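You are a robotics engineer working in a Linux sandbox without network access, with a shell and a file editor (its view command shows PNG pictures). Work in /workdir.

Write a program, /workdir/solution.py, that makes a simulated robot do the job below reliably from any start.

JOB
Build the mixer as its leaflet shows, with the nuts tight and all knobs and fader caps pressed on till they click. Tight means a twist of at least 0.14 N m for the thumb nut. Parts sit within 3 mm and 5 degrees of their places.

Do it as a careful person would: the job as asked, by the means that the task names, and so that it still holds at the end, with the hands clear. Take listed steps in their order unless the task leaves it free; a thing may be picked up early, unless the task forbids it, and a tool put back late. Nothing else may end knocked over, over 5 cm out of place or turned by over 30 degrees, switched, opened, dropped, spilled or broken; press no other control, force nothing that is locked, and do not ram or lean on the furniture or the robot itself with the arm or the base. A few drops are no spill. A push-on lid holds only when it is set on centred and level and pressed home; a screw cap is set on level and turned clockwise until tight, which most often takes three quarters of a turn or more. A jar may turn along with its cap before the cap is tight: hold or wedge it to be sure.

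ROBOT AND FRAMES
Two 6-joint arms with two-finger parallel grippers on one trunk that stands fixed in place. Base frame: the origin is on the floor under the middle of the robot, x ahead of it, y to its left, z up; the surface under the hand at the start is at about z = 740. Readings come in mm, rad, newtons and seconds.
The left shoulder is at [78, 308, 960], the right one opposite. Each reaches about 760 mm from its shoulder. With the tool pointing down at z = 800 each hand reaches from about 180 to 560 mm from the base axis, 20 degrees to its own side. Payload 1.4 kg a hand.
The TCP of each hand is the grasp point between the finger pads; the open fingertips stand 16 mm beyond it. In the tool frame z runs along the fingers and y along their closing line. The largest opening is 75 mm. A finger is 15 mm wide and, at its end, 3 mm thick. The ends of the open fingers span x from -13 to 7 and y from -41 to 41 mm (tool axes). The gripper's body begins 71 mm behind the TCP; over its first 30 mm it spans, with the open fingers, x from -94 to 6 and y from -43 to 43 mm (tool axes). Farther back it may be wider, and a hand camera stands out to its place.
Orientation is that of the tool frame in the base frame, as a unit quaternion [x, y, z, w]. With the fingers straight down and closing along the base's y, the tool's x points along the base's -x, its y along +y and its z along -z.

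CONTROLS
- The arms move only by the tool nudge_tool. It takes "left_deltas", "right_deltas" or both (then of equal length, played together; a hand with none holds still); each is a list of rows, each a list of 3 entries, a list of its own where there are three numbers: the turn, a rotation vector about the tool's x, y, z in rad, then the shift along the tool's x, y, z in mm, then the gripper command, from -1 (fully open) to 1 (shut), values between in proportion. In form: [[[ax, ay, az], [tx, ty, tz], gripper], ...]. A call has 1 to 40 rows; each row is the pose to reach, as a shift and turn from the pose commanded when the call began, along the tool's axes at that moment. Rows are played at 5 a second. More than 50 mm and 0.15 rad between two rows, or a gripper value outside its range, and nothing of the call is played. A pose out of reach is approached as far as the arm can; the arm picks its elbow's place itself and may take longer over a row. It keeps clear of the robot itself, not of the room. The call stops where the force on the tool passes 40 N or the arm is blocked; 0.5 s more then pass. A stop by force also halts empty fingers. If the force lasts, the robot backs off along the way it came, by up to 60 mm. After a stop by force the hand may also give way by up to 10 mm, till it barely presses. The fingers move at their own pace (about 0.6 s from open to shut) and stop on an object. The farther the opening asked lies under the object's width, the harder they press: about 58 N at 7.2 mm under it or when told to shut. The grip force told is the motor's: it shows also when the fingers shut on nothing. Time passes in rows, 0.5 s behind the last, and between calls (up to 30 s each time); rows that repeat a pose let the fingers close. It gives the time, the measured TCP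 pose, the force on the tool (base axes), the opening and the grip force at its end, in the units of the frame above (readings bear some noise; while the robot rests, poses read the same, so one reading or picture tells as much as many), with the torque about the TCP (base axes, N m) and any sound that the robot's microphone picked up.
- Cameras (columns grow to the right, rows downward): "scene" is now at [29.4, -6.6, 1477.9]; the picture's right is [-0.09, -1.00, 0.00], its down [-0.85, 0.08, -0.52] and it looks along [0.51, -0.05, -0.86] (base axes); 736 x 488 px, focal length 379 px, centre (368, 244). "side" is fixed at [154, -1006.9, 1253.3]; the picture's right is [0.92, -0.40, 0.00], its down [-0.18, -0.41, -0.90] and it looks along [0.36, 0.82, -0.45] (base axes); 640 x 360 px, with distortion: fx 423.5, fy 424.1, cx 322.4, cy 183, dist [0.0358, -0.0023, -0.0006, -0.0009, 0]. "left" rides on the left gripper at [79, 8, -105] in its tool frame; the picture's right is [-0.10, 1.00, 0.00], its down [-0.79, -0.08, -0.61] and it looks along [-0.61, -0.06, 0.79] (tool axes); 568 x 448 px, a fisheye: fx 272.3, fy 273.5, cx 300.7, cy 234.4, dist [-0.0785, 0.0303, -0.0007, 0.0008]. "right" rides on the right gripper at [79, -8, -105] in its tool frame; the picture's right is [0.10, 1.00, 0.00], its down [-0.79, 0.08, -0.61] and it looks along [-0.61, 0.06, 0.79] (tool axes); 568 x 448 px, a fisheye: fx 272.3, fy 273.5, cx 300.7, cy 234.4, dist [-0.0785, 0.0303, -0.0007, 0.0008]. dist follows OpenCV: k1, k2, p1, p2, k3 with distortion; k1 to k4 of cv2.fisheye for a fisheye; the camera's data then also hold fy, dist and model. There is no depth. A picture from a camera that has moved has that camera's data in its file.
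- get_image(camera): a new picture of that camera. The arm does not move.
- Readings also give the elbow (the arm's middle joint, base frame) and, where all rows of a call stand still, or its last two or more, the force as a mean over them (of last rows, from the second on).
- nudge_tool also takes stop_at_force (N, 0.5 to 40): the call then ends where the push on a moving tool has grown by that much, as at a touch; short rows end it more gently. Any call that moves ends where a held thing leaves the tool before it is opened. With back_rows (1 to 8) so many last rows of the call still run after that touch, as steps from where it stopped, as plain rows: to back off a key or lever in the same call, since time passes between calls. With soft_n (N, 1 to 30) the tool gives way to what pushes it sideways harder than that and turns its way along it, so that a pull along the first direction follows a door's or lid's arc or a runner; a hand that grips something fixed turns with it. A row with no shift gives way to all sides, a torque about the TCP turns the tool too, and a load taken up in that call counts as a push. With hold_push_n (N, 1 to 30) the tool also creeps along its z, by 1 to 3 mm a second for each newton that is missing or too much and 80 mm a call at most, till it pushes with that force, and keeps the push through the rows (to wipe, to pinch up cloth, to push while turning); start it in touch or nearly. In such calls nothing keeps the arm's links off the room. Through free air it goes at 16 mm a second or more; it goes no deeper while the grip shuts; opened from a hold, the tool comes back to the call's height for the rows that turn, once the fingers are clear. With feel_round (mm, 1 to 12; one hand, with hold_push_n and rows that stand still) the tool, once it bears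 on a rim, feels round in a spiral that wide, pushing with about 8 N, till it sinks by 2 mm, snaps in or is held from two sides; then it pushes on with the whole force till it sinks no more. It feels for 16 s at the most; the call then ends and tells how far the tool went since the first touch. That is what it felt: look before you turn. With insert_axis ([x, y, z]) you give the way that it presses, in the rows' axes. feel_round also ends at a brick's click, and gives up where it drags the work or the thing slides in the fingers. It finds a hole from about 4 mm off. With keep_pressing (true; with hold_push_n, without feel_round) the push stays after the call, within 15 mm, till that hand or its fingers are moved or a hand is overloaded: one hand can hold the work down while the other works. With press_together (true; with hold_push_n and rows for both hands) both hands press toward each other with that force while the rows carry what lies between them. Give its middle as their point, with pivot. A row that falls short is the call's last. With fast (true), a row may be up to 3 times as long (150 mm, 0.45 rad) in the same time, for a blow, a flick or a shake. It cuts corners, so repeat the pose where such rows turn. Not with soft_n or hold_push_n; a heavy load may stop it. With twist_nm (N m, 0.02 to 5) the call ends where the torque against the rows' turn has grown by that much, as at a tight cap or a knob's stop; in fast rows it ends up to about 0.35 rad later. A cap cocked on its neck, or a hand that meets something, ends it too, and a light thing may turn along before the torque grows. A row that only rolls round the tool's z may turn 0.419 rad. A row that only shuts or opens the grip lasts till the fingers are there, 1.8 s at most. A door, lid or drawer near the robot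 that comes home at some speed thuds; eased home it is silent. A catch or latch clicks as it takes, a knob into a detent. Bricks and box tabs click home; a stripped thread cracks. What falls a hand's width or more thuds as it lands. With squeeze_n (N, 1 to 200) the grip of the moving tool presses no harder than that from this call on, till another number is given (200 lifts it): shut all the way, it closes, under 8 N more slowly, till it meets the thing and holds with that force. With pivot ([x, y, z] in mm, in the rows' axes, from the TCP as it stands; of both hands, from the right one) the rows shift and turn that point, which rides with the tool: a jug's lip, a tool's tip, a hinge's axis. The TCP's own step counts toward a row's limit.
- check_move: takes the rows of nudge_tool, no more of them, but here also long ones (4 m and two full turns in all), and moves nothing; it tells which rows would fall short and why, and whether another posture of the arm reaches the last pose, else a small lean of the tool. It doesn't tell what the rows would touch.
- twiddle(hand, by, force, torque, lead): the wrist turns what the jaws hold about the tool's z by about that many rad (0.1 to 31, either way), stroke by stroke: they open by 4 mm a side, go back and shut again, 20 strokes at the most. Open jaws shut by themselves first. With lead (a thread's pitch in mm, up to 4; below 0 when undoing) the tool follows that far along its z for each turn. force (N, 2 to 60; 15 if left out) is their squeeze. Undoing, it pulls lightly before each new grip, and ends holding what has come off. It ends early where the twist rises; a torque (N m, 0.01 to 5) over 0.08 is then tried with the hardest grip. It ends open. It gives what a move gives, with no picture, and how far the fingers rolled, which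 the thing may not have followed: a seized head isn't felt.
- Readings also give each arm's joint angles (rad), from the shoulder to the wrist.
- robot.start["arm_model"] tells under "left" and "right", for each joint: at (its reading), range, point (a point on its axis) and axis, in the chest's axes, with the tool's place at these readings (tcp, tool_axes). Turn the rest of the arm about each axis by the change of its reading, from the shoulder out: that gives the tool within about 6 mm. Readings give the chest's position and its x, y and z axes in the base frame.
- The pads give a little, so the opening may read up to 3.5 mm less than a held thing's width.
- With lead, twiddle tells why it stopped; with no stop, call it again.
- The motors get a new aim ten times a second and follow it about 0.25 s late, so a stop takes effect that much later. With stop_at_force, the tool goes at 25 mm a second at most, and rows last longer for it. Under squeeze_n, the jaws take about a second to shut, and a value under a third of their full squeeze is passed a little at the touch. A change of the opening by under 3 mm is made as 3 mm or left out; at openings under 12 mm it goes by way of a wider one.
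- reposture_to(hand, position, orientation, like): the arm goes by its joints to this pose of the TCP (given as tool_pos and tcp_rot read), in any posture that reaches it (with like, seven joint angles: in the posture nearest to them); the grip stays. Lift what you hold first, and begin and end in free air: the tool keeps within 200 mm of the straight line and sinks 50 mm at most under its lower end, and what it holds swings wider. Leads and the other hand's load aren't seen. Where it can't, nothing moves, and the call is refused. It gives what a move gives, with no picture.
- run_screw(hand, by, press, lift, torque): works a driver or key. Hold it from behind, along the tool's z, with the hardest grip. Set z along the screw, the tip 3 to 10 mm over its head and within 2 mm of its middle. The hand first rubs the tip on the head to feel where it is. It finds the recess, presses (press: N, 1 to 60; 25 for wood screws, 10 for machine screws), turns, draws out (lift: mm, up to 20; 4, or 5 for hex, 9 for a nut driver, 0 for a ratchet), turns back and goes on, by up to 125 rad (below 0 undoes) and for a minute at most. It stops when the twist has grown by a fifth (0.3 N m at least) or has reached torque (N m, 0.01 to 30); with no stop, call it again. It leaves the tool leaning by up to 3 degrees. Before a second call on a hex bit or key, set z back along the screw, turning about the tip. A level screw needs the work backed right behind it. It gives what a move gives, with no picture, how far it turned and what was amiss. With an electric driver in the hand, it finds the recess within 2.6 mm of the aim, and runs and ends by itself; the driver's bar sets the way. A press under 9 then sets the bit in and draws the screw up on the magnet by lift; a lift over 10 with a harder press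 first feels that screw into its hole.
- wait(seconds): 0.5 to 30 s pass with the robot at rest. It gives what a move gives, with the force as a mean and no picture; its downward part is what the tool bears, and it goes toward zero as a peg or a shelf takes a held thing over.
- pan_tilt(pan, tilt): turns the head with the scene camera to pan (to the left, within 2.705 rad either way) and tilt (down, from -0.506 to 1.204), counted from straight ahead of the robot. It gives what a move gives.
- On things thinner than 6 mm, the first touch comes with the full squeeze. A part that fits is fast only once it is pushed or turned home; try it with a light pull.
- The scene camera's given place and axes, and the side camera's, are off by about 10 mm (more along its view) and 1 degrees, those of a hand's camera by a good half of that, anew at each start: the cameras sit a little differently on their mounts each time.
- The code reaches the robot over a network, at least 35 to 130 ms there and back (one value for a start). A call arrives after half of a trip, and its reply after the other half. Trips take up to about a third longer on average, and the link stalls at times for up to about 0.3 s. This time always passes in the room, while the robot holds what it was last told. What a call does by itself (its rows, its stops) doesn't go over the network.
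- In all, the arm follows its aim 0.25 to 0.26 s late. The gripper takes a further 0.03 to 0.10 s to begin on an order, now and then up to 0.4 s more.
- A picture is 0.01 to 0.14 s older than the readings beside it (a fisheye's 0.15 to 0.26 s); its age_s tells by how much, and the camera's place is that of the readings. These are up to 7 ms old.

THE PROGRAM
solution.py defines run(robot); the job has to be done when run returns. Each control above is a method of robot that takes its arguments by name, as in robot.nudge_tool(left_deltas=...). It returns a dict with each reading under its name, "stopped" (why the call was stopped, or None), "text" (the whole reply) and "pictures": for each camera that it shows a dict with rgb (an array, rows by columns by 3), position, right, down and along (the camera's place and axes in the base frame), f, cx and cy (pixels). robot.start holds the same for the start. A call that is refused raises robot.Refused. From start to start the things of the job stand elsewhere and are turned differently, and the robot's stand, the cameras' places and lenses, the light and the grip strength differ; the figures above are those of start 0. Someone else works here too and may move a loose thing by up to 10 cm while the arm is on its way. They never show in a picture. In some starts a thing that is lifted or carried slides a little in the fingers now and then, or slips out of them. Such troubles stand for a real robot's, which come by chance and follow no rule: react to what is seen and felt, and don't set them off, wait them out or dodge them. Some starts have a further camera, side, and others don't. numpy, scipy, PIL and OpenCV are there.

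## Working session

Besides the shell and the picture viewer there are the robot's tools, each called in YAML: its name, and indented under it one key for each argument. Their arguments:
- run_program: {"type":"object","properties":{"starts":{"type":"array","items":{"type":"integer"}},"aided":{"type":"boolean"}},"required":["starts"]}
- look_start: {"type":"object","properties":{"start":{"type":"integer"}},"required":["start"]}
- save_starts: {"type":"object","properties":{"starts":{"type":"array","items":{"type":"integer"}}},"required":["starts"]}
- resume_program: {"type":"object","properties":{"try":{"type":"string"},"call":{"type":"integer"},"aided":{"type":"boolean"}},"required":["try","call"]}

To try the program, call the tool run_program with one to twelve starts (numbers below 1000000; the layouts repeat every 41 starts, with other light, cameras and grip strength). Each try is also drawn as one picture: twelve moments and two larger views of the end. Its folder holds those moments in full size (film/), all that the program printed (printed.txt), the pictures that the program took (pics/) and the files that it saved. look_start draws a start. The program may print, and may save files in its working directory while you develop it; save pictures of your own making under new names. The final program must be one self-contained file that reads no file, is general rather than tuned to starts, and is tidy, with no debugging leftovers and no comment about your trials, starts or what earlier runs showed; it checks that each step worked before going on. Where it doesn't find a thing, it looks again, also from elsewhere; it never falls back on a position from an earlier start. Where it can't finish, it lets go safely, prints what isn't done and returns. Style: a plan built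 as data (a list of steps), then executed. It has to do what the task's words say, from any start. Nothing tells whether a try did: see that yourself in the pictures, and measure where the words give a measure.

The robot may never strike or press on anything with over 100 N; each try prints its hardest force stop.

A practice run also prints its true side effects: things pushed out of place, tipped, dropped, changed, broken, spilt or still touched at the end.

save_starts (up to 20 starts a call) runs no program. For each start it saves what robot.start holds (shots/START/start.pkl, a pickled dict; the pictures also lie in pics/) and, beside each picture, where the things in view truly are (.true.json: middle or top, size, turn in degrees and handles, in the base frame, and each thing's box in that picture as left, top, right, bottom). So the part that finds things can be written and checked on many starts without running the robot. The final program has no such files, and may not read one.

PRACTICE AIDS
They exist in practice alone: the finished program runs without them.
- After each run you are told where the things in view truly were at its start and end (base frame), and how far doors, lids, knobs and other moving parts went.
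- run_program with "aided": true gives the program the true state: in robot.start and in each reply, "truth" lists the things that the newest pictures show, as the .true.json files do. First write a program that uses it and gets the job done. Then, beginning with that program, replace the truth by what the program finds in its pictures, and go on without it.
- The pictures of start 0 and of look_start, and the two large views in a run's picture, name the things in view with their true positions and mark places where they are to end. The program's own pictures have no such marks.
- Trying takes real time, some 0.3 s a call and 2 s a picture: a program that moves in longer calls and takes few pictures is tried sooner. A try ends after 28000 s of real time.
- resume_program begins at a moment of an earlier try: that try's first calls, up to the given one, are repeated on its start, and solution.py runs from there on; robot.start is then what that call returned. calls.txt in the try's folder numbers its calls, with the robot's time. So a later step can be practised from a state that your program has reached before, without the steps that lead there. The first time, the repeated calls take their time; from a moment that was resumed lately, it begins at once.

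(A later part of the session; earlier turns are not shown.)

```bash
cd /workdir; cat src/d_rig.py src/e_views.py
```

```text
# ---------------------------------------------------------------- the robot

LOOSE = (0.2, 0.2, 0.2, 50, 50, 50)
FULL_OPENING = 75.0
CRUISE = 130.0  # the height over the table at which the TCP clears everything of the kit
TRIM_LIMIT = np.array([0.1, 0.1, 0.1, 15, 15, 15])
BACKDROP = ([box((-5e3, 5e3), (-5e3, 5e3), (900, 910), (120, 125, 130), (120, 125, 130), tracked=False)], np.eye(4))


class Calibration:
    """A Kalman filter for the errors of both arms' readings and the places of the large things."""

    ARM_SPREAD = np.array([0.03, 0.03, 0.04, 0.06, 0.04, 0.05, 0.002, 0.006, 0.012, 0.012, 0.004, 0.008])
    NOISE = np.diag([0.004, 0.004, 0.003, 1.2, 1.2, 1.0]) ** 2
    THINGS = ("case", "rack", "plate")

    def __init__(self):
        self.state = np.zeros(2 * len(self.ARM_SPREAD) + 3 * len(self.THINGS))
        self.covariance = np.diag(np.r_[self.ARM_SPREAD, self.ARM_SPREAD, np.ones(3 * len(self.THINGS))] ** 2)

    def slot(self, thing):
        first = 2 * len(self.ARM_SPREAD) + 3 * self.THINGS.index(thing)
        return slice(first, first + 3)

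    def place(self, thing):
        return on_table(*self.state[self.slot(thing)])

    def put(self, thing, T, spread=30.0):
        slot = self.slot(thing)
        self.state[slot] = *T[:2, 3], yaw_of(T)
        self.covariance[slot], self.covariance[:, slot] = 0, 0
        self.covariance[slot, slot] = np.diag([spread, spread, spread / 200]) ** 2

    def loosen(self, thing, spread):
        slot = self.slot(thing)
        self.covariance[slot, slot] += np.diag([spread, spread, spread / 150]) ** 2

    def effects(self, reading, side):
        """How joint offsets, sag under the arm's weight and a leaning base would move the tool."""
        q = backward(reading, side)
        J = forward(q, side)[1]
        lever = -(J[5] + np.cross(J[:3].T, reading[:3, :3] @ [-35, 0, -100])[:, 2]) / 100
        lever[1:3] += np.array([5.8 * np.sin(q[1]), 0]) + 1.8 * np.sin(q[1] + q[2] - FOREARM_BEND)
        arm = reading[:3, 3] - ARM_BASE * [1, side, 1]
        H, first = np.zeros((6, len(self.state))), len(self.ARM_SPREAD) * (side < 0)
        H[:, first:first + len(self.ARM_SPREAD)] = np.c_[J, (J * lever)[:, 1:5],
                                                         np.vstack([np.eye(3), np.cross(np.eye(3), arm).T])[:, :2]]
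        return H

    def true_pose(self, reading, side):
        return moved(reading, self.effects(reading, side) @ self.state)

    def reading_for(self, T, side):
        reading = T
        for _ in range(4):
            reading = moved(T, -self.effects(reading, side) @ self.state)
        return reading

    def learn(self, thing, reading, side, thing_in_tool, height=0.0):
        """Takes in one sighting; says whether it agreed with what is known."""
        place, slot = self.place(thing) @ shift(z=height), self.slot(thing)
        seen = place @ inv(thing_in_tool)
        surprise = gap_between(self.true_pose(reading, side), seen)
        H = self.effects(reading, side)
        H[3:5, slot][:, :2] = -np.eye(2)
        H[:, slot.stop - 1] = -np.r_[UP, np.cross(UP, seen[:3, 3] - place[:3, 3])]
        S = H @ self.covariance @ H.T + self.NOISE
        self.misfit = surprise @ np.linalg.solve(S, surprise)
        if self.misfit > 60:
            return False
        gain = self.covariance @ H.T @ inv(S)
        self.state += gain @ surprise
        self.covariance -= gain @ S @ gain.T
        return True


class Load:
    """What a hand holds: its model, its pose in the tool's frame and where it was taken from."""

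    def __init__(self, kind, solids, hold, origin):
        self.kind, self.solids, self.pose, self.origin = kind, solids, inv(hold), origin


class Arm:
    """One arm with its gripper and camera. Its goals are true poses; `aim` is what it was last told."""

    def __init__(self, rig, name, side):
        self.rig, self.name, self.side = rig, name, side
        self.read(rig.robot.start)
        self.aim, self.width = self.reading, self.opening
        self.trim, self.table_tint, self.load = np.zeros(6), None, None
        self.tool_in_camera = inv(Picture(rig.robot.start["pictures"][name]).pose) @ self.reading

    def read(self, reply):
        turn, place = reply[self.name + "_tcp_rot"], reply[self.name + "_tool_pos"]
        self.reading = pose(Rotation.from_quat(turn).as_matrix(), place)
        self.opening = reply[self.name + "_opening"]
        self.force = np.array(reply[self.name + "_wrist_force"])
        self.torque = np.array(reply[self.name + "_torque"])

    @property
    def pose(self):
        return self.rig.calibration.true_pose(self.reading, self.side)

    @property
    def camera(self):
        return self.pose @ inv(self.tool_in_camera)

    def aim_for(self, goal):
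        return moved(self.rig.calibration.reading_for(goal, self.side), self.trim)

    def move(self, *goals, **options):
        return self.rig.move({self: goals}, **options)

    def settle(self, goal, within=0.8, turn=0.5 * DEG, tries=5, known=False):
        """Goes to a goal and takes out what friction and sag leave over. known: it was told to go there."""
        for k in range(tries):
            if k or not known:
                self.move(goal)
            miss = gap_between(self.pose, goal)
            if norm(miss[3:]) < within and norm(miss[:3]) < turn:
                break
            if k < tries - 1:
                self.trim = np.clip(self.trim + 0.8 * miss, -TRIM_LIMIT, TRIM_LIMIT)

    def within_reach(self, T):
        """The pose T, drawn back towards the shoulder if the arm cannot take it with ease."""
        inward = ARM_BASE[:2] * [1, self.side] - T[:2, 3]
        for back in range(0, 160, 2):
            nearer = shift(*(inward * back / norm(inward))) @ T
            if ease(nearer, self.side) > 0:
                return nearer
        raise Trouble(f"the {self.name} arm does not reach")

    def raised(self, T, height=CRUISE):
        return self.within_reach(shift(z=max(0, TABLE + height - T[2, 3])) @ T)

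    def way_to(self, goal, height=CRUISE):
        """Up, across by even turns of the joints, and down."""
        start, end = self.raised(self.pose, height), self.raised(goal, height)
        a, b = backward(start, self.side), backward(end, self.side)
        count = int(max(norm(gap_between(start, end)[3:]) / 35, abs(b - a).max() / 0.12)) + 1
        return [forward(a + (b - a) * k / count, self.side)[0] for k in range(count + 1)] + [goal]

    def travel(self, goal, width=None, height=CRUISE):
        if self.move(*self.way_to(goal, height), width=width)["stopped"]:
            raise Trouble(f"the {self.name} arm was stopped on its way")

    def lower(self, goal):
        """Goes the last bit of the way gently, and gives up if the hand meets something."""
        self.move(goal, step=6, stop_at_force=20)
        if norm(gap_between(self.pose, goal)[3:]) > 4.5:
            self.move(goal, step=3, stop_at_force=12)
            if norm(gap_between(self.pose, goal)[3:]) > 4.5:
                raise Trouble(f"the {self.name} hand met something")
        self.settle(goal, 1.2, 1 * DEG, 2, known=True)

    def relax(self):
        """Takes the push off whatever the hand touches."""
        self.move(self.pose, step=5)

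    def rise(self, height=CRUISE):
        clear = self.within_reach(backed(self.pose, 24))
        self.move(clear, self.raised(clear, height), step=20)

    def grip(self, width, squeeze=200):
        return self.rig.play({self: [self.aim] * (7 if squeeze < 200 else 3)}, width, squeeze_n=squeeze)

    def picture(self):
        return self.rig.picture(self.name)

    def fingers(self):
        return finger_model(self.opening), self.tool_in_camera

    def carried(self):
        return [(self.load.solids, self.tool_in_camera @ self.load.pose)] if self.load else []

    def find_fingers(self, picture):
        """Learns from the fingers' outline how the camera really sits on the gripper."""
        fit = locate(picture, finger_model(self.opening), self.tool_in_camera, (0.008, 0.008, 0.008, 5, 5, 5),
                     [BACKDROP], slide=35, roll=0, zoom=0.12)
        if fit.quality > 0.7:
            self.tool_in_camera = fit.pose


class Rig:
    """The robot's controls, with both arms' readings kept up to date."""

    def __init__(self, robot):
        self.robot, self.calibration = robot, Calibration()
        self.left, self.right = self.arms = Arm(self, "left", 1), Arm(self, "right", -1)

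    def other(self, arm):
        return self.left if arm is self.right else self.right

    def call(self, control, **arguments):
        reply = getattr(self.robot, control)(**arguments)
        for arm in self.arms:
            arm.read(reply)
        return reply

    def picture(self, camera):
        return Picture(self.robot.get_image(camera=camera)["pictures"][camera])

    def move(self, routes, width=None, step=40.0, turn=0.14, rest=1, **options):
        """Takes each arm through its goals on straight lines, together; the grip changes on the way."""
        aims = {arm: [arm.aim] + [arm.aim_for(goal) for goal in goals] for arm, goals in routes.items()}
        paths = {arm: [] for arm in routes}
        for leg in range(min(map(len, routes.values()))):
            gaps = {arm: gap_between(*aims[arm][leg:leg + 2]) for arm in routes}
            count = int(max(max(norm(gap[:3]) / turn, norm(gap[3:]) / step) for gap in gaps.values())) + 1
            for arm, gap in gaps.items():
                paths[arm] += [moved(aims[arm][leg], gap * (k + 1) / count) for k in range(count)]
        return self.play({arm: path + [aims[arm][-1]] * rest for arm, path in paths.items()}, width, **options)

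    def drag(self, routes):
        """Follows routes against friction and makes up what the hands trail; says whether they were stopped."""
        stopped = self.move(routes, step=14, rest=3)["stopped"]
        lags = {arm: gap_between(arm.pose, goals[-1])[3:5] for arm, goals in routes.items()}
        if not stopped and max(map(norm, lags.values())) > 5:
            ends = {arm: [shift(*np.clip(lags[arm], -35, 35)) @ goals[-1]] for arm, goals in routes.items()}
            stopped = self.move(ends, step=10, rest=3)["stopped"]
        return bool(stopped)

    def play(self, paths, width=None, **options):
        for first in range(0, max(map(len, paths.values())), 40):
            rows = {}
            for arm, path in paths.items():
                arm.width = arm.width if width is None else width
                grip = float(np.clip(1 - 2 * arm.width / FULL_OPENING, -1, 1))
                steps = [untwist(inv(arm.aim) @ aim) for aim in path[first:first + 40]]
                rows[arm.name + "_deltas"] = [[step[:3].tolist(), step[3:].tolist(), grip] for step in steps]
            reply = self.call("nudge_tool", **rows, **options)
            cut_short = bool(reply["stopped"]) or "out of reach" in reply["text"]
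            for arm, path in paths.items():
                arm.aim = arm.reading if cut_short else path[first:first + 40][-1]
            if cut_short:
                break
        return reply


# ---------------------------------------------------------------- what a hand camera sees on the table

CELL, GRID_CORNER = 2.5, np.array([100.0, -800.0])
GRID = GRID_CORNER + CELL * np.moveaxis(np.indices((350, 620)), 0, -1)
# Colours as they differ from the table's: the range of hue (degrees) and of strength, in log ratios.
TINTS = {"blue": (105, 165, 0.2, 9), "red": (-28, 10, 0.45, 9), "yellow": (-96, -54, 0.38, 9), "wood": (-62, -38, 0.4, 9),
         "green": (-165, -115, 0.35, 9), "pale": (-85, -25, 0.1, 0.4), "table": (-181, 181, -1, 0.075)}


def disc(radius):
    return cv2.getStructuringElement(cv2.MORPH_ELLIPSE, (2 * int(radius / CELL) + 1,) * 2)


def cells(points):
    index = np.round((points[..., :2] - GRID_CORNER) / CELL).astype(int)
    return tuple(np.moveaxis(np.clip(index, 0, np.array(GRID.shape[:2]) - 1), -1, 0))


class Part:
    """A nut, knob or cap that stands loose on the table."""

    def __init__(self, kind, T, weight=1.0):
        self.kind, self.pose, self.weight = kind, T, weight

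    @property
    def place(self):
        return self.pose[:2, 3]


class View:
    """A hand camera's picture, placed in the room by the newest calibration."""

    def __init__(self, arm):
        self.arm, self.picture = arm, arm.picture()
        self.reading, self.fingers, self.held = arm.reading, arm.fingers(), arm.carried()
        logs = np.log(cv2.GaussianBlur(self.picture.rgb.astype(np.float32), (0, 0), 0.8) + 10)
        self.light, tint = np.exp(logs.max(-1)), logs[..., ::2] - logs[..., 1:2]
        if arm.table_tint is None:
            tints = self.on_grid(np.dstack([tint, self.light]), 0, GRID[100:240:2, 120:520:2]).reshape(-1, 3)
            counts, *edges = np.histogram2d(*tints[tints[:, 2] > 55, :2].T, 30, [[-0.3, 0.06], [-0.12, 0.24]])
            peak = np.unravel_index(cv2.GaussianBlur(counts, (0, 0), 1).argmax(), counts.shape)
            arm.table_tint = np.array([edge[k:k + 2].mean() for edge, k in zip(edges, peak)])
        self.tint = tint - arm.table_tint
        hue, strength = np.arctan2(self.tint[..., 1], self.tint[..., 0]) / DEG, norm(self.tint, axis=-1)
        self.masks = {name: (a < hue) & (hue < b) & (c < strength) & (strength < d) for name, (a, b, c, d) in TINTS.items()}
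        self.masks["table"] &= self.light > 42
        self.masks["pale"] &= self.light > 100

    @property
    def tool(self):
        return self.arm.rig.calibration.true_pose(self.reading, self.arm.side)

    @property
    def camera(self):
        return self.tool @ inv(self.arm.tool_in_camera)

    def pixels_of(self, points):
        return self.picture.project(apply(inv(self.camera), points))

    def on_grid(self, image, height, grid=GRID):
        """An image of the picture's size, laid onto the level plane at a height over the table."""
        pixels = self.pixels_of(np.dstack([grid, np.full(grid.shape[:2], TABLE + height)]))
        pixels = np.where(self.picture.shows(pixels)[..., None], pixels, -9).astype(np.float32)
        return cv2.remap(image.astype(np.float32), pixels[..., 0], pixels[..., 1], cv2.INTER_LINEAR)

    def covered(self, scene=()):
        """The pixels that show the fingers, something of the scene, or nothing of use."""
        pixels = np.moveaxis(np.indices(self.light.shape)[::-1, 1::3, 1::3], 0, -1)
        bodies = [self.fingers, *self.held] + [(solids, inv(self.camera) @ T) for solids, T in scene]
        hit = cast(bodies, self.picture.rays(pixels.reshape(-1, 2)))[1].reshape(pixels.shape[:2]) >= 0
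        hit = (hit | ~self.picture.shows(pixels)).astype(np.uint8)
        return cv2.dilate(cv2.resize(hit, self.light.shape[::-1], interpolation=cv2.INTER_NEAREST), np.ones((3, 3))) > 0

    def best_rectangle(self, tint, half, height):
        """The score and pose of the rectangle on the table that a colour fills best."""
        inside, table = (self.on_grid(self.masks[name], height, GRID[::2, ::2]) for name in (tint, "table"))
        offsets = (np.moveaxis(np.indices((75, 75)), 0, -1) - 37) * 2 * CELL
        trials = []
        for yaw in np.arange(0, 180, 7.5) * DEG:
            beyond = (abs(offsets @ about_z(yaw)[:2, :2]) - half).max(-1)
            core, ring = (beyond < 0) * 1.0, ((beyond > 0) & (beyond < 25)) * 1.0
            scores = sum(cv2.filter2D(image, -1, kernel, borderType=cv2.BORDER_CONSTANT)
                         for image, kernel in ((inside, core - 2 * ring), (table, 0.3 * ring - core))) / core.sum()
            trials.append((scores.max(), on_table(*GRID[::2, ::2].reshape(-1, 2)[scores.argmax()], yaw)))
        return max(trials, key=lambda trial: trial[0])

    def likeness(self, solids, T):
        """How well the picture's reds and greens agree with those of a model at T in the camera's frame."""
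        pixels = np.moveaxis(np.indices(self.light.shape)[::-1, ::2, ::2], 0, -1).reshape(-1, 2)
        pixels = pixels[self.picture.shows(pixels)]
        colour, index, _ = cast([(solids, T), self.fingers, *self.held], self.picture.rays(pixels))
        own = (index >= 0) & (index < len(solids)) & (colour[:, 0] > 0)
        if own.sum() < 50:
            return 0.0
        redness = np.log((colour[own, 0] + 10) / (colour[own, 1] + 10))
        return np.corrcoef(redness, self.tint[pixels[own, 1], pixels[own, 0], 0])[0, 1]

    def fit_part(self, kind, T):
        """Fits a part that stands on the table near T."""
        spread = (1e-3, 1e-3, 0.5 if kind == "cap" else 1e-3, 20, 20, 0.5)
        return Fit(self.picture, PART_MODELS[kind] + GROUND, inv(self.camera) @ T, spread, [self.fingers],
                   reaches=(5, 3, 2, 2), spacing=2.0)

    def find_part(self, kind, T):
        """The pose of a part that stands within a finger's width or two of T, or None."""
        camera, solids, cap = self.camera, PART_MODELS[kind] + GROUND, kind == "cap"

        def grounded(seen):
            ray = seen[:3, 3] + 9 * UP - camera[:3, 3]
            return pose(about_z(yaw_of(seen)), camera[:3, 3] + ray * (T[2, 3] + 9 - camera[2, 3]) / ray[2] - 9 * UP)

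        starts = likely_poses(self.picture, solids, inv(camera) @ T, [self.fingers], 28, 20 * DEG * cap, 0, 4)
        fits = [Fit(self.picture, solids, inv(camera) @ grounded(near), (1e-3, 1e-3, 0.5 if cap else 1e-3, 20, 20, 6),
                    [self.fingers], reaches=(5, 3, 2, 2), spacing=2.0) for near in [T] + [camera @ start for start in starts]]
        fits = [fit for fit in fits if fit.quality > 0.55 and self.is_coloured_like(kind, fit.pose)]
        self.last = max(fits, key=lambda fit: fit.merit) if fits else None
        return grounded(camera @ max(fits, key=lambda fit: fit.merit).pose) if fits else None

    def is_coloured_like(self, kind, T):
        """Whether the picture has a part's colour where that part would be at T in the camera's frame."""
        points = [(x, y, z) for x in (-5, 0, 5) for y in (-5, 0, 5) for z in (4, 8, 12)]
        pixels = self.picture.project(apply(T, points))
        rows, columns = np.round(pixels[self.picture.shows(pixels)]).astype(int).T[::-1]
        counts = {name: self.masks[name][rows, columns].sum() for name in ("red", "blue", "yellow")}
        own = "yellow" if kind == "nut" else kind
        return counts[own] > 8 if own in counts else max(counts.values()) < 6

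    def has_hole(self, T):
        """Whether a yellow part at T is dark in the middle of its top, as a nut is."""
        angles = np.arange(12) * np.pi / 6
        ring = np.c_[np.cos(angles), np.sin(angles), 0 * angles]
        top = T[:3, 3] + 13.5 * UP
        middles = top + np.vstack([radius * ring for radius in (0.5, 1.5, 2.5)])
        dark = self.picture.colours(self.pixels_of(middles)[None])[0].sum(-1)
        rim = self.picture.colours(self.pixels_of(middles[dark.argmin()] + 4.5 * ring)[None])[0].sum(-1)
        return dark.min() < 0.7 * np.percentile(rim, 20)

    def parts(self, scene, table):
        """The loose parts in the picture. scene: the large things; table: the cells of the table's top."""
        camera, free = self.camera, ~self.covered(scene)
        coloured = self.masks["red"] | self.masks["blue"] | self.masks["yellow"]
        plain = ~self.masks["table"] & ~cv2.dilate(coloured.astype(np.uint8), np.ones((5, 5))).astype(bool)
        found = []
        for tint, mask in [(name, self.masks[name]) for name in ("red", "blue", "yellow")] + [("plain", plain)]:
            mask = cv2.morphologyEx((mask & free).astype(np.uint8), cv2.MORPH_OPEN, np.ones((2, 2)))
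            for contour in cv2.findContours(mask, cv2.RETR_CCOMP, cv2.CHAIN_APPROX_SIMPLE)[0]:
                if cv2.contourArea(contour) < 700:
                    cv2.drawContours(mask, [cv2.convexHull(contour) if tint == "yellow" else contour], -1, 1, -1)
            depth = cv2.GaussianBlur(cv2.distanceTransform(mask, cv2.DIST_L2, 5), (0, 0), 1)
            peaks = np.argwhere((depth > 2) & (depth == cv2.dilate(depth, np.ones((9, 9)))))
            for row, column in sorted(peaks, key=lambda peak: -depth[tuple(peak)]):
                ray = camera[:3, :3] @ self.picture.rays((column, row))
                distance = (TABLE + 8 - camera[2, 3]) / min(ray[2], -0.01)
                spot, scale = camera[:3, 3] + distance * ray, distance / self.picture.focal[0]
                radius = (depth[row, column] + 0.8) * scale
                if distance > 620 or not 5 < radius < 20 or not table[cells(spot)]:
                    continue
                angles = np.arange(24) * np.pi / 12
                ring = (column, row) + np.c_[np.cos(angles), np.sin(angles)] * (radius + 10) / scale
                ring = np.round(ring[self.picture.shows(ring)]).astype(int).T[::-1]
                if self.masks["table"][tuple(ring)].sum() >= 9 and all(norm(p.place - spot[:2]) > 14 for p in found):
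                    found += self.name_part(tint, radius, spot, distance)
        return found

    def name_part(self, tint, radius, spot, distance):
        """The part, if any, that fits a round blob of a tint."""
        if tint == "yellow":
            trials = [("nut", 0), ("yellow", 0)]
        elif tint == "plain":
            trials = [("black", 0)] if radius > 11.7 else [("cap", yaw * DEG) for yaw in range(0, 180, 30)]
        else:
            trials = [(tint, 0)]
        fits = [(kind, self.fit_part(kind, on_table(*spot[:2], yaw))) for kind, yaw in trials]
        if tint == "yellow":
            fits = fits[:1] if self.has_hole(self.camera @ fits[0][1].pose) else fits[1:]
        kind, fit = max(fits, key=lambda named: named[1].merit)
        T = levelled(self.camera @ fit.pose)
        sure = fit.quality > (0.2 if kind == "nut" else 0.5)
        return [Part(kind, T, (0.5 + fit.quality / 2) * (300 / distance) ** 3)] if sure else []
```

```bash
cd /workdir; cat src/f_bench.py src/g_planning.py
```

```text
# ---------------------------------------------------------------- what is known of the bench

TALL = 400.0
MAIN_SLOT = 2  # of the rack
# Where the hands look from: x, y (mirrored for the right hand), z, yaw and tilt in degrees.
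OUTLOOKS = ((350, 410, 950, 0, 0), (500, 420, 950, 5, 20), (400, 330, 970, 10, 18), (430, 240, 950, -30, 20),
            (470, 130, 920, 10, 24), (350, 120, 930, -10, 2), (390, 70, 940, -12, 20))
PARKING = (330, 410, 950, 0, 0)


def outlook(arm, x, y, z, yaw, tilt):
    return arm.within_reach(hand_pose((x, y * arm.side, z), yaw * arm.side * DEG, tilt * DEG))


def agreed(sightings):
    """The parts that several sightings add up to."""
    def support(part, radius):
        return sum(other.weight for other in sightings if other.kind == part.kind and norm(other.place - part.place) < radius)

    parts = []
    for part in sorted(sightings, key=lambda part: -support(part, 16) - support(part, 5) - part.weight):
        if all(norm(other.place - part.place) > 20 + 8 * (support(part, 5) < 0.5) for other in parts):
            parts.append(Part(part.kind, part.pose, support(part, 16)))
    return parts


class Bench:
    """Where things are, how far the mixer is built, and where there is room."""

    def __init__(self, rig):
        self.rig, self.calibration = rig, rig.calibration
        self.racked, self.carded, self.closed = set(range(4)), set(), False
        self.fitted, self.parts = [], []
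        self.table = self.open = self.low = None
        self.chance = np.random.default_rng(0)

    def things(self):
        return ["case", "rack"] + ([] if self.closed else ["plate"])

    def place(self, thing):
        return self.calibration.place(thing)

    def model(self, thing):
        if thing == "plate":
            return plate_model()
        if thing == "rack":
            return rack_model() + [s for k in self.racked for s in card_model(k == MAIN_SLOT, RACK_SLOTS[k], RACK_FLOOR)]
        if self.closed:
            return closed_model() + [s.at(T) for kind, T in self.fitted for s in PART_MODELS[kind]]
        return case_model() + [s for k in self.carded for s in card_model(k == 3, COLUMNS[k], CASE_FLOOR)]

    def scene(self, without=()):
        return [(self.model(thing), self.place(thing)) for thing in self.things() if thing not in without]

    def fit(self, view, thing, guess, slide=30):
        return locate(view.picture, self.model(thing) + GROUND, inv(view.camera) @ guess, LOOSE, [view.fingers, *view.held], slide)

    def learn(self, view, thing, fit):
        return self.calibration.learn(thing, view.reading, view.arm.side, inv(view.arm.tool_in_camera) @ fit.pose)

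    def search(self, views, thing, rival=None):
        """Finds a large thing anywhere in the pictures and notes its place; gives its view and fit."""
        mark = {"case": ("pale", (125, 90), 50) if self.closed else ("green", (122, 86), 20),
                "rack": ("wood", (88, 83), 12), "plate": ("pale", (125, 90), 2)}[thing]
        rectangles = sorted(((*view.best_rectangle(*mark), view) for view in views), key=lambda r: -r[0])
        for score, T, view in rectangles[:3]:
            turns = np.arange(0, 360, 90 if thing == "rack" else 180) * DEG
            fits = [self.fit(view, thing, T @ pose(about_z(turn)), 25) for turn in turns if score > 0.15]
            fits = [fit for fit in fits + [rival] if fit and fit.quality > 0.6 and len(fit.outline) > 100
                    and lean_of(view.camera @ fit.pose) < 12 * DEG and abs((view.camera @ fit.pose)[2, 3] - TABLE) < 35]
            if fits:
                fit = max(fits, key=lambda f: f.quality + view.likeness(self.model(thing), f.pose))
                if not self.learn(view, thing, fit):
                    self.calibration.put(thing, view.camera @ fit.pose, 60)
                    if not self.learn(view, thing, fit):
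                        continue
                return view, fit
        return None

    def sight(self, view, thing):
        """The pose of a large thing in a view, be it where it was expected or not."""
        self.calibration.loosen(thing, 0.4)
        fit = self.fit(view, thing, self.place(thing), 20)
        if fit.quality < 0.66 or not self.learn(view, thing, fit):
            found = self.search([view], thing, fit)
            if found is None:
                raise Trouble(f"the {thing} is not where it was")
            fit = found[1]
        return view.camera @ fit.pose

    def survey(self):
        """Looks the table over with both hands, from other places each time, and maps it."""
        views, (left, right) = [], self.rig.arms
        for places in zip(OUTLOOKS, OUTLOOKS[::-1]):
            aside = self.chance.uniform(-1, 1, 5) * (25, 25, 10, 10, 3) * (self.table is not None)
            reply = self.rig.move({arm: [outlook(arm, *(place + aside))] for arm, place in zip((left, right), places)}, 0, rest=3)
            if reply["stopped"]:
                raise Trouble("an arm was stopped while looking round")
            views += [View(left), View(right)]
        left.move(outlook(left, *PARKING))
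        self.take_in(views)

    def take_in(self, views):
        """Makes the map anew from a round of pictures."""
        for thing in self.things():
            found = self.search(views, thing)
            if found is None:
                raise Trouble(f"the {thing} is not to be seen")
            for view in sorted(views, key=lambda v: v.arm is not found[0].arm):
                if view is not found[0] and self.shows(view, thing):
                    fit = self.fit(view, thing, self.place(thing))
                    if fit.quality > 0.7 and len(fit.outline) > 150:
                        self.learn(view, thing, fit)
        self.map_table(views)
        self.parts = agreed([part for view in views for part in view.parts(self.scene(), self.table)])

    def notice(self, view):
        """Brings the loose parts that a view shows up to date, and gives them."""
        noticed = []
        for seen in view.parts(self.scene(), self.table):
            nearest = min(self.parts, key=lambda part: norm(part.place - seen.place), default=None)
            if nearest is None or norm(nearest.place - seen.place) > 20:
                if seen.weight > 1.5:
                    self.parts.append(seen)
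                    noticed.append(seen)
            elif nearest.kind == seen.kind and seen.weight > 1.5 and nearest not in noticed:
                nearest.pose = seen.pose
                noticed.append(nearest)
        return noticed

    def shows(self, view, thing):
        corners = apply(self.place(thing), [(x, y, 20) for x in (-90, 0, 90) for y in (-70, 0, 70)])
        return view.picture.shows(view.pixels_of(corners)).sum() >= 7 and norm(corners[4] - view.camera[:3, 3]) < 520

    def map_table(self, views):
        """Marks the table's top, the part of it that is open, and all room with nothing tall in it."""
        bare = sum(view.on_grid(view.masks["table"] & ~view.covered(), 0) for view in views) > 0.8
        bare = cv2.morphologyEx(bare.astype(np.uint8), cv2.MORPH_OPEN, disc(8))
        bare |= self.relief(self.scene(), np.zeros(bare.shape, np.float32)) > 0
        labels, stats = cv2.connectedComponentsWithStats(cv2.morphologyEx(bare, cv2.MORPH_CLOSE, disc(45)))[1:3]
        self.open = labels == 1 + stats[1:, cv2.CC_STAT_AREA].argmax()
        hull = cv2.convexHull(np.argwhere(self.open)[:, ::-1].astype(np.int32))
        self.table = cv2.fillConvexPoly(np.zeros_like(bare), hull, 1) > 0
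        self.low = self.open | (~self.table & np.logical_or.accumulate(self.open[::-1])[::-1])

    def obstacles(self, without=()):
        """The relief of everything on the bench, a little wider than it is."""
        parts = [(PART_MODELS[part.kind], part.pose) for part in self.parts if part not in without and "parts" not in without]
        return cv2.dilate(self.relief(self.scene(without) + parts), disc(CELL))

    def relief(self, scene, heights=None):
        """The height of what stands on each cell of the grid."""
        heights = np.where(self.low, 0, TALL).astype(np.float32) if heights is None else heights
        for corners in sorted((apply(T, s.corners) for solids, T in scene for s in solids), key=lambda c: c[:, 2].max()):
            outline = cv2.convexHull(np.round((corners[:, 1::-1] - GRID_CORNER[::-1]) / CELL * 16).astype(np.int32))
            cv2.fillConvexPoly(heights, outline, float(corners[:, 2].max() - TABLE), shift=4)
        return heights


# ---------------------------------------------------------------- choosing grips, places and ways

TILTS = np.arange(0, 53, 4) * DEG
FACING = -90 * DEG  # the mixer's yaw when its faders are nearest to the robot
CASE_HALF, PLATE_HALF = (137, 91), (125, 90)
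OVER_PARTS, OVER_CASE = 45.0, 88.0  # heights at which the faceplate is carried
WIDTHS = {"nut": (19,), "red": (17,), "blue": (17,), "yellow": (17,), "black": (28,), "cap": (24, 13)}
FINGER_HEIGHTS = {"nut": 2.8, "cap": 3.5}  # of the fingertips over a part's foot; knobs are held higher


def turned(angles):
    return np.array([pose(about_z(angle)) for angle in angles])


def pinch(tilt, height=0.0):
    """The tool pose that leans towards +x with its fingertips over the origin, their lowest corner at height."""
    ahead = 6 * max(0, np.tan(tilt - 20 * DEG))
    return hand_pose((ahead, 0, height + 6 * abs(np.sin(tilt))), 0, tilt) @ shift(-1.2, 0, -16)


def hand_points(opening):
    """Points on the outside of the fingers, the gripper's body and its camera, in the tool's frame."""
    zs, *columns = np.array(FINGER)[::-1].T
    points = []
    for z, s in itertools.product((16, 10, 3, -5, -14, -24, -35, -48, -60), SIGNS):
        x0, x1, _, thickness = (np.interp(z, zs, column) for column in columns)
        points += [(x, s * (opening / 2 + y), z) for x in (x0, (x0 + x1) / 2, x1) for y in (0, thickness)]
    points += itertools.product((-97, -62, -27, 9), (-46, -15, 15, 46), (-68, -150))
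    points += itertools.product((71, 86, 101), (-24, 0, 24), (-96, -130))
    return np.array(points + [(x, 0, -100) for x in (25, 40, 55)], float)


def clearance(poses, opening, relief):
    """How high the hand stays over a relief, for one tool pose or many."""
    points = hand_points(opening) @ np.swapaxes(poses[..., :3, :3], -1, -2) + poses[..., None, :3, 3]
    return (points[..., 2] - TABLE - relief[cells(points)]).min(-1)


def awkwardness(arm, poses, lift):
    """A cost, in degrees of tilt, for tool poses that are to be left or reached from `lift` mm above."""
    margin = np.minimum(ease(poses, arm.side), ease(shift(z=lift) @ poses, arm.side))
    roll = backward(poses, arm.side)[..., 5]
    return np.where(margin > 0, 8 * (1 - np.cos(roll)) + 40 * np.maximum(0.1 - margin, 0), np.inf)


class Grips:
    """Every way in which an arm can hold a small part at T, by tilt, yaw and width, with its cost."""

    def __init__(self, arm, kind, T, relief, lift):
        self.arm, self.widths = arm, WIDTHS[kind]
        yaws = np.arange(0, 360, 90 if kind == "cap" else 15) * DEG + (90 * DEG if kind == "cap" else 0)
        holds = turned(yaws) @ np.array([pinch(tilt, FINGER_HEIGHTS.get(kind, 5.0)) for tilt in TILTS])[:, None]
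        self.holds = holds.reshape(len(TILTS), -1, len(self.widths), 4, 4)[:, :, ::-1]
        self.costs = awkwardness(arm, T @ self.holds, lift)
        for k, width in enumerate(self.widths):
            costs = self.costs[..., k]
            usable = np.isfinite(costs)
            costs[usable] += np.where(clearance(T @ self.holds[:, :, k][usable], width + 12, relief) > 0.5, 0, np.inf)
        self.least = self.costs.min(1)

    def best(self, tilt, k):
        return self.holds[tilt, self.costs[tilt, :, k].argmin(), k]


class Transfer:
    """The cheapest way to take a part with one set of grips and leave it with another."""

    def __init__(self, start, end):
        costs = start.least + end.least + TILTS[:, None] / DEG
        tilt, k = np.unravel_index(costs.argmin(), costs.shape)
        self.arm, self.cost, self.width = start.arm, costs[tilt, k], start.widths[k]
        self.take, self.leave = start.best(tilt, k), end.best(tilt, k)


def rim(half, step=14):
    """Points on and within the outline of a rectangle."""
    xs, ys = (np.linspace(-h, h, int(2 * h / step) + 2) for h in half)
    return np.array([(x, y, 0, 1) for x in xs for y in ys if abs(x) == xs[-1] or abs(y) == ys[-1] or x in xs[::4] and y in ys[::4]])


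def under(poses, half, image):
    """An image's values under a rectangle, for each of its poses."""
    return image[cells(rim(half) @ np.swapaxes(poses, -1, -2))]


def outside(poses, half, points):
    """How far points lie outside a rectangle, for each of its poses."""
    local = (np.reshape(points, (-1, 2)) - poses[..., None, :2, 3]) @ poses[..., :2, :2]
    return (abs(local) - half).max(-1)


def glide(start, end, turn):
    """Poses along a straight way on which a thing turns evenly by an angle."""
    way = end[:3, 3] - start[:3, 3]
    parts = np.linspace(0, 1, int(max(norm(way) / 12, abs(turn) / (4 * DEG))) + 2)
    return np.array([pose(about_z(part * turn) @ start[:3, :3], start[:3, 3] + part * way) for part in parts])


def turns_between(start, end):
    short = wrap(yaw_of(end) - yaw_of(start))
    return short, short - np.copysign(2 * np.pi, short)


class Planner:
    """Works out moves on the bench's map."""

    def __init__(self, bench):
        self.bench, self.arms = bench, bench.rig.arms

    def transfer(self, part, goal, lift=25):
        """The best way for either arm to carry a part straight to a goal."""
        relief = self.bench.obstacles([part])
        return min((Transfer(Grips(arm, part.kind, part.pose, relief, 8), Grips(arm, part.kind, goal, relief, lift))
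                    for arm in self.arms), key=lambda transfer: transfer.cost)

    def spots(self, part, keep_clear=lambda places: True):
        """Places on the table where a part can stand well away from all else, handiest first."""
        taken = (self.bench.obstacles([part]) > 0) | ~self.bench.table & ~self.bench.low
        room, inland = (cv2.distanceTransform(mask.astype(np.uint8), cv2.DIST_L2, 5)[::6, ::6] * CELL
                        for mask in (~taken, self.bench.table))
        places = GRID[::6, ::6]
        reach = np.min([norm(places - ARM_BASE[:2] * [1, arm.side], axis=-1) for arm in self.arms], 0)
        costs = 0.5 * np.maximum(reach, 440) + 0.1 * norm(places - part.place, axis=-1) + 0.15 * inland - 2 * np.minimum(room, 42)
        good = (room > 27) & (inland > 24) & (reach > 220)
        places, costs = places[good], costs[good]
        costs = np.where(keep_clear(places), costs, np.inf)
        return [on_table(*places[k], FACING) for k in np.argsort(costs) if np.isfinite(costs[k])]

    def in_the_way(self, path, half, margin):
        near = outside(path, half, [part.place for part in self.bench.parts]).reshape(len(path), -1).min(0) < margin
        return [part for part, hit in zip(self.bench.parts, near) if hit]

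    def passable(self, path, half, relief, height=0.0):
        """Whether a thing can follow a path; the first bit of it may be as tight as its place is."""
        far = norm((path - path[0])[:, :2] @ [*half, 0, 1], axis=1) > 25
        return (under(path[far], np.add(half, 6), relief) <= height).all()

    def case_way(self):
        """The path on which the case gets to the handiest free place; None if it stands well enough."""
        bench, relief = self.bench, self.bench.obstacles(["case", "parts"])
        now, places = bench.place("case"), [part.place for part in bench.parts]
        goals = np.array([on_table(x, y, FACING) for x in range(410, 620, 10) for y in range(-90, 91, 10)])
        goals = goals[(under(goals, np.add(CASE_HALF, 12), relief) == 0).all(-1) & under(goals, CASE_HALF, bench.table).all(-1)]
        if len(goals) == 0:
            raise Trouble("there is no room for the case")

        def distance(T):
            return np.maximum(T[..., 0, 3], 425) + 0.6 * abs(T[..., 1, 3])

        slack = 60 if bench.carded else 40
        if (distance(now) < distance(goals).min() + slack and abs(wrap(yaw_of(now) - FACING)) < 12 * DEG
                and under(now, np.subtract(CASE_HALF, 25), bench.table).all()):
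            return None
        for goal in goals[np.argsort(distance(goals) + 5 * (outside(goals, CASE_HALF, places) < 24).sum(-1))][:40]:
            turns = turns_between(now, goal)
            paths = [glide(now, goal, turns[0])] if abs(turns[0]) < 60 * DEG else []
            if not (paths and self.passable(paths[0], CASE_HALF, relief)):
                paths = []
                for dx, dy, turn in itertools.product((0, 25, 50), (0, -30, 30, -60, 60), turns):
                    if abs(turn) < 215 * DEG:
                        first, second = (pose(T[:3, :3], goal[:3, 3] + (dx, dy, 0)) for T in (now, goal))
                        paths.append(np.vstack([glide(now, first, 0), glide(first, second, turn), glide(second, goal, 0)]))
            paths = [path for path in paths if self.passable(path, CASE_HALF, relief)]
            if paths:
                return min(paths, key=lambda path: len(path) + 6 * len(self.in_the_way(path, CASE_HALF, 20)))
        raise Trouble("there is no way for the case")

    def case_grips(self, path):
        """For each arm its tool poses along as much of the path as the two can drag the case in one go."""
        relief, closed = self.bench.obstacles(["parts"]), self.bench.closed
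        points = [(x, -15, PLATE_FOOT + 18) for x in (-HANDLE_X, HANDLE_X)] if closed else [(x, y, 52.5) for x, y in STUDS]
        tracks = (path @ np.c_[points, np.ones(len(points))].T)[:, :3].transpose(2, 0, 1)
        options = []
        for arm in self.arms:
            yaws = [wrap(yaw_of(path[0]) - FACING, np.pi)] if closed else np.array([0, -15, -30]) * arm.side * DEG
            holds = (turned(yaws) @ np.array([pinch(tilt) for tilt in TILTS])[:, None]).reshape(-1, 4, 4)
            options.append([])
            for track in tracks:
                poses = np.array([shift(*point) for point in track]) @ holds[:, None]
                usable = np.isfinite(awkwardness(arm, poses[:, 0], 25)) & (closed | (clearance(poses[:, 0], 22, relief) > 0))
                usable = np.logical_and.accumulate((ease(poses, arm.side) > 0) & usable[:, None], 1).sum(1)
                best = (usable * holds[:, 2, 2] ** 2).argmax()
                options[-1].append(poses[best, :usable[best]])
        pairs = []
        for left, right in itertools.permutations(range(len(points)), 2):
            apart = np.logical_and.accumulate(tracks[left, :, 1] - tracks[right, :, 1] > 145).sum()
            count = min(apart, len(options[0][left]), len(options[1][right]))
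            pairs.append((count, norm(tracks[left, 0] - tracks[right, 0]) - max(tracks[left, 0, 0], tracks[right, 0, 0]), left, right))
        count, _, left, right = max(pairs)
        if count < min(3, len(path)):
            raise Trouble("the case is out of reach")
        return dict(zip(self.arms, (options[0][left][:count], options[1][right][:count])))

    def card_grip(self, main, start, end):
        """The arm and the hold with which a card gets from one place to another."""
        holds = np.array([shift(y=0 if main else -17) @ pose(about_z(90 * DEG)) @ pinch(tilt, 21.5) for tilt in TILTS[4:]])
        costs = np.array([awkwardness(arm, start @ holds, 65) + awkwardness(arm, end @ holds, 65) + TILTS[4:] / DEG
                          for arm in self.arms])
        if not np.isfinite(costs).any():
            raise Trouble("the card is out of reach")
        arm, hold = np.unravel_index(costs.argmin(), costs.shape)
        return self.arms[arm], holds[hold]

    def plate_leg(self, arm):
        """The plate's next move: the hold, the path over the table and the height at which it is followed."""
        bench = self.bench
        now, seat = bench.place("plate"), bench.place("case") @ shift(z=PLATE_FOOT)
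        ends = list(itertools.product((-HANDLE_X, HANDLE_X), SIGNS))
        lifts = np.array([shift(x, 32 * s) @ pose(about_z(-s * 90 * DEG)) @ pinch(tilt, 5)
                          for x, s in ends for tilt in TILTS[:11]])
        drags = np.array([shift(x, 22 * s, HANDLE_Z) @ pose(rotation([0, lean * DEG, 0]) @ about_z(-s * 90 * DEG))
                          @ hand_pose((0, 0, 0), 0, tilt) @ shift(0, 0, -5)
                          for x, s in ends for lean in range(-50, 51, 10) for tilt in TILTS[::2].tolist() + [TILTS[-1]]])
        relief, around_it = bench.obstacles(["plate", "parts"]), bench.obstacles(["plate"])
        lifts_now, drags_now = (awkwardness(arm, now @ holds, lift) + np.arccos(-holds[:, 2, 2]) / DEG / 2
                                + np.where(clearance(now @ holds, 28, around_it) > 0, 0, np.inf)
                                for holds, lift in ((lifts, 45), (drags, 5)))
        onto_case = np.where(lifts[:, 0, 3] * arm.side < 0, awkwardness(arm, seat @ lifts, 45), np.inf)
        direct = lifts_now + onto_case
        for hold, turn in itertools.product(lifts[np.argsort(direct)[:np.isfinite(direct).sum()]], turns_between(now, seat)):
            path = glide(now, bench.place("case"), turn)
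            if (ease(shift(z=45) @ path @ hold, arm.side) > 0).all() and self.passable(path, PLATE_HALF, relief, OVER_CASE):
                return hold, path, OVER_CASE
        goals = np.array([on_table(x, y * arm.side, yaw * DEG)
                          for x in range(360, 700, 30) for y in range(210, 540, 30) for yaw in range(0, 360, 15)])
        goals = goals[(under(goals, np.add(PLATE_HALF, 18), relief) == 0).all(-1) & under(goals, PLATE_HALF, bench.table).all(-1)]
        clutter = 60 * (outside(goals, PLATE_HALF, [part.place for part in bench.parts]) < 28).sum(-1)
        holding = awkwardness(arm, goals[:, None] @ lifts, 70) + np.arccos(-lifts[:, 2, 2]) / DEG / 2
        by_hold = onto_case
        for _ in range(4):
            by_goal = (holding + by_hold).min(1) + clutter + 100
            by_hold = np.minimum(by_hold, (holding + by_goal[:, None]).min(0))
        by_goal += norm(goals[:, :2, 3] - now[:2, 3], axis=1) / 10
        drags, drags_now = drags[np.isfinite(drags_now)], drags_now[np.isfinite(drags_now)]
        costs = np.hstack([holding + lifts_now, awkwardness(arm, goals[:, None] @ drags, 5) + drags_now + 60]) + by_goal[:, None]
        legs, holds = [], np.vstack([lifts, drags])
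        for goal, hold in zip(*np.unravel_index(np.argsort(costs, axis=None)[:3000], costs.shape)):
            if not np.isfinite(costs[goal, hold]) or legs and costs[goal, hold] > min(legs)[0]:
                break
            height = OVER_PARTS if hold < len(lifts) else 0.0
            for turn in turns_between(now, goals[goal]):
                path = glide(now, goals[goal], turn)
                if (ease(shift(z=height) @ path @ holds[hold], arm.side) > 0).all() and self.passable(path, PLATE_HALF, relief):
                    swept = 0 if height else 60 * len(self.in_the_way(path, PLATE_HALF, 20)) + abs(turn) / DEG / 3
                    legs.append((costs[goal, hold] + swept, len(legs), holds[hold], path, height))
        if not legs:
            raise Trouble("there is no way to bring the faceplate within reach")
        return min(legs)[2:]
```

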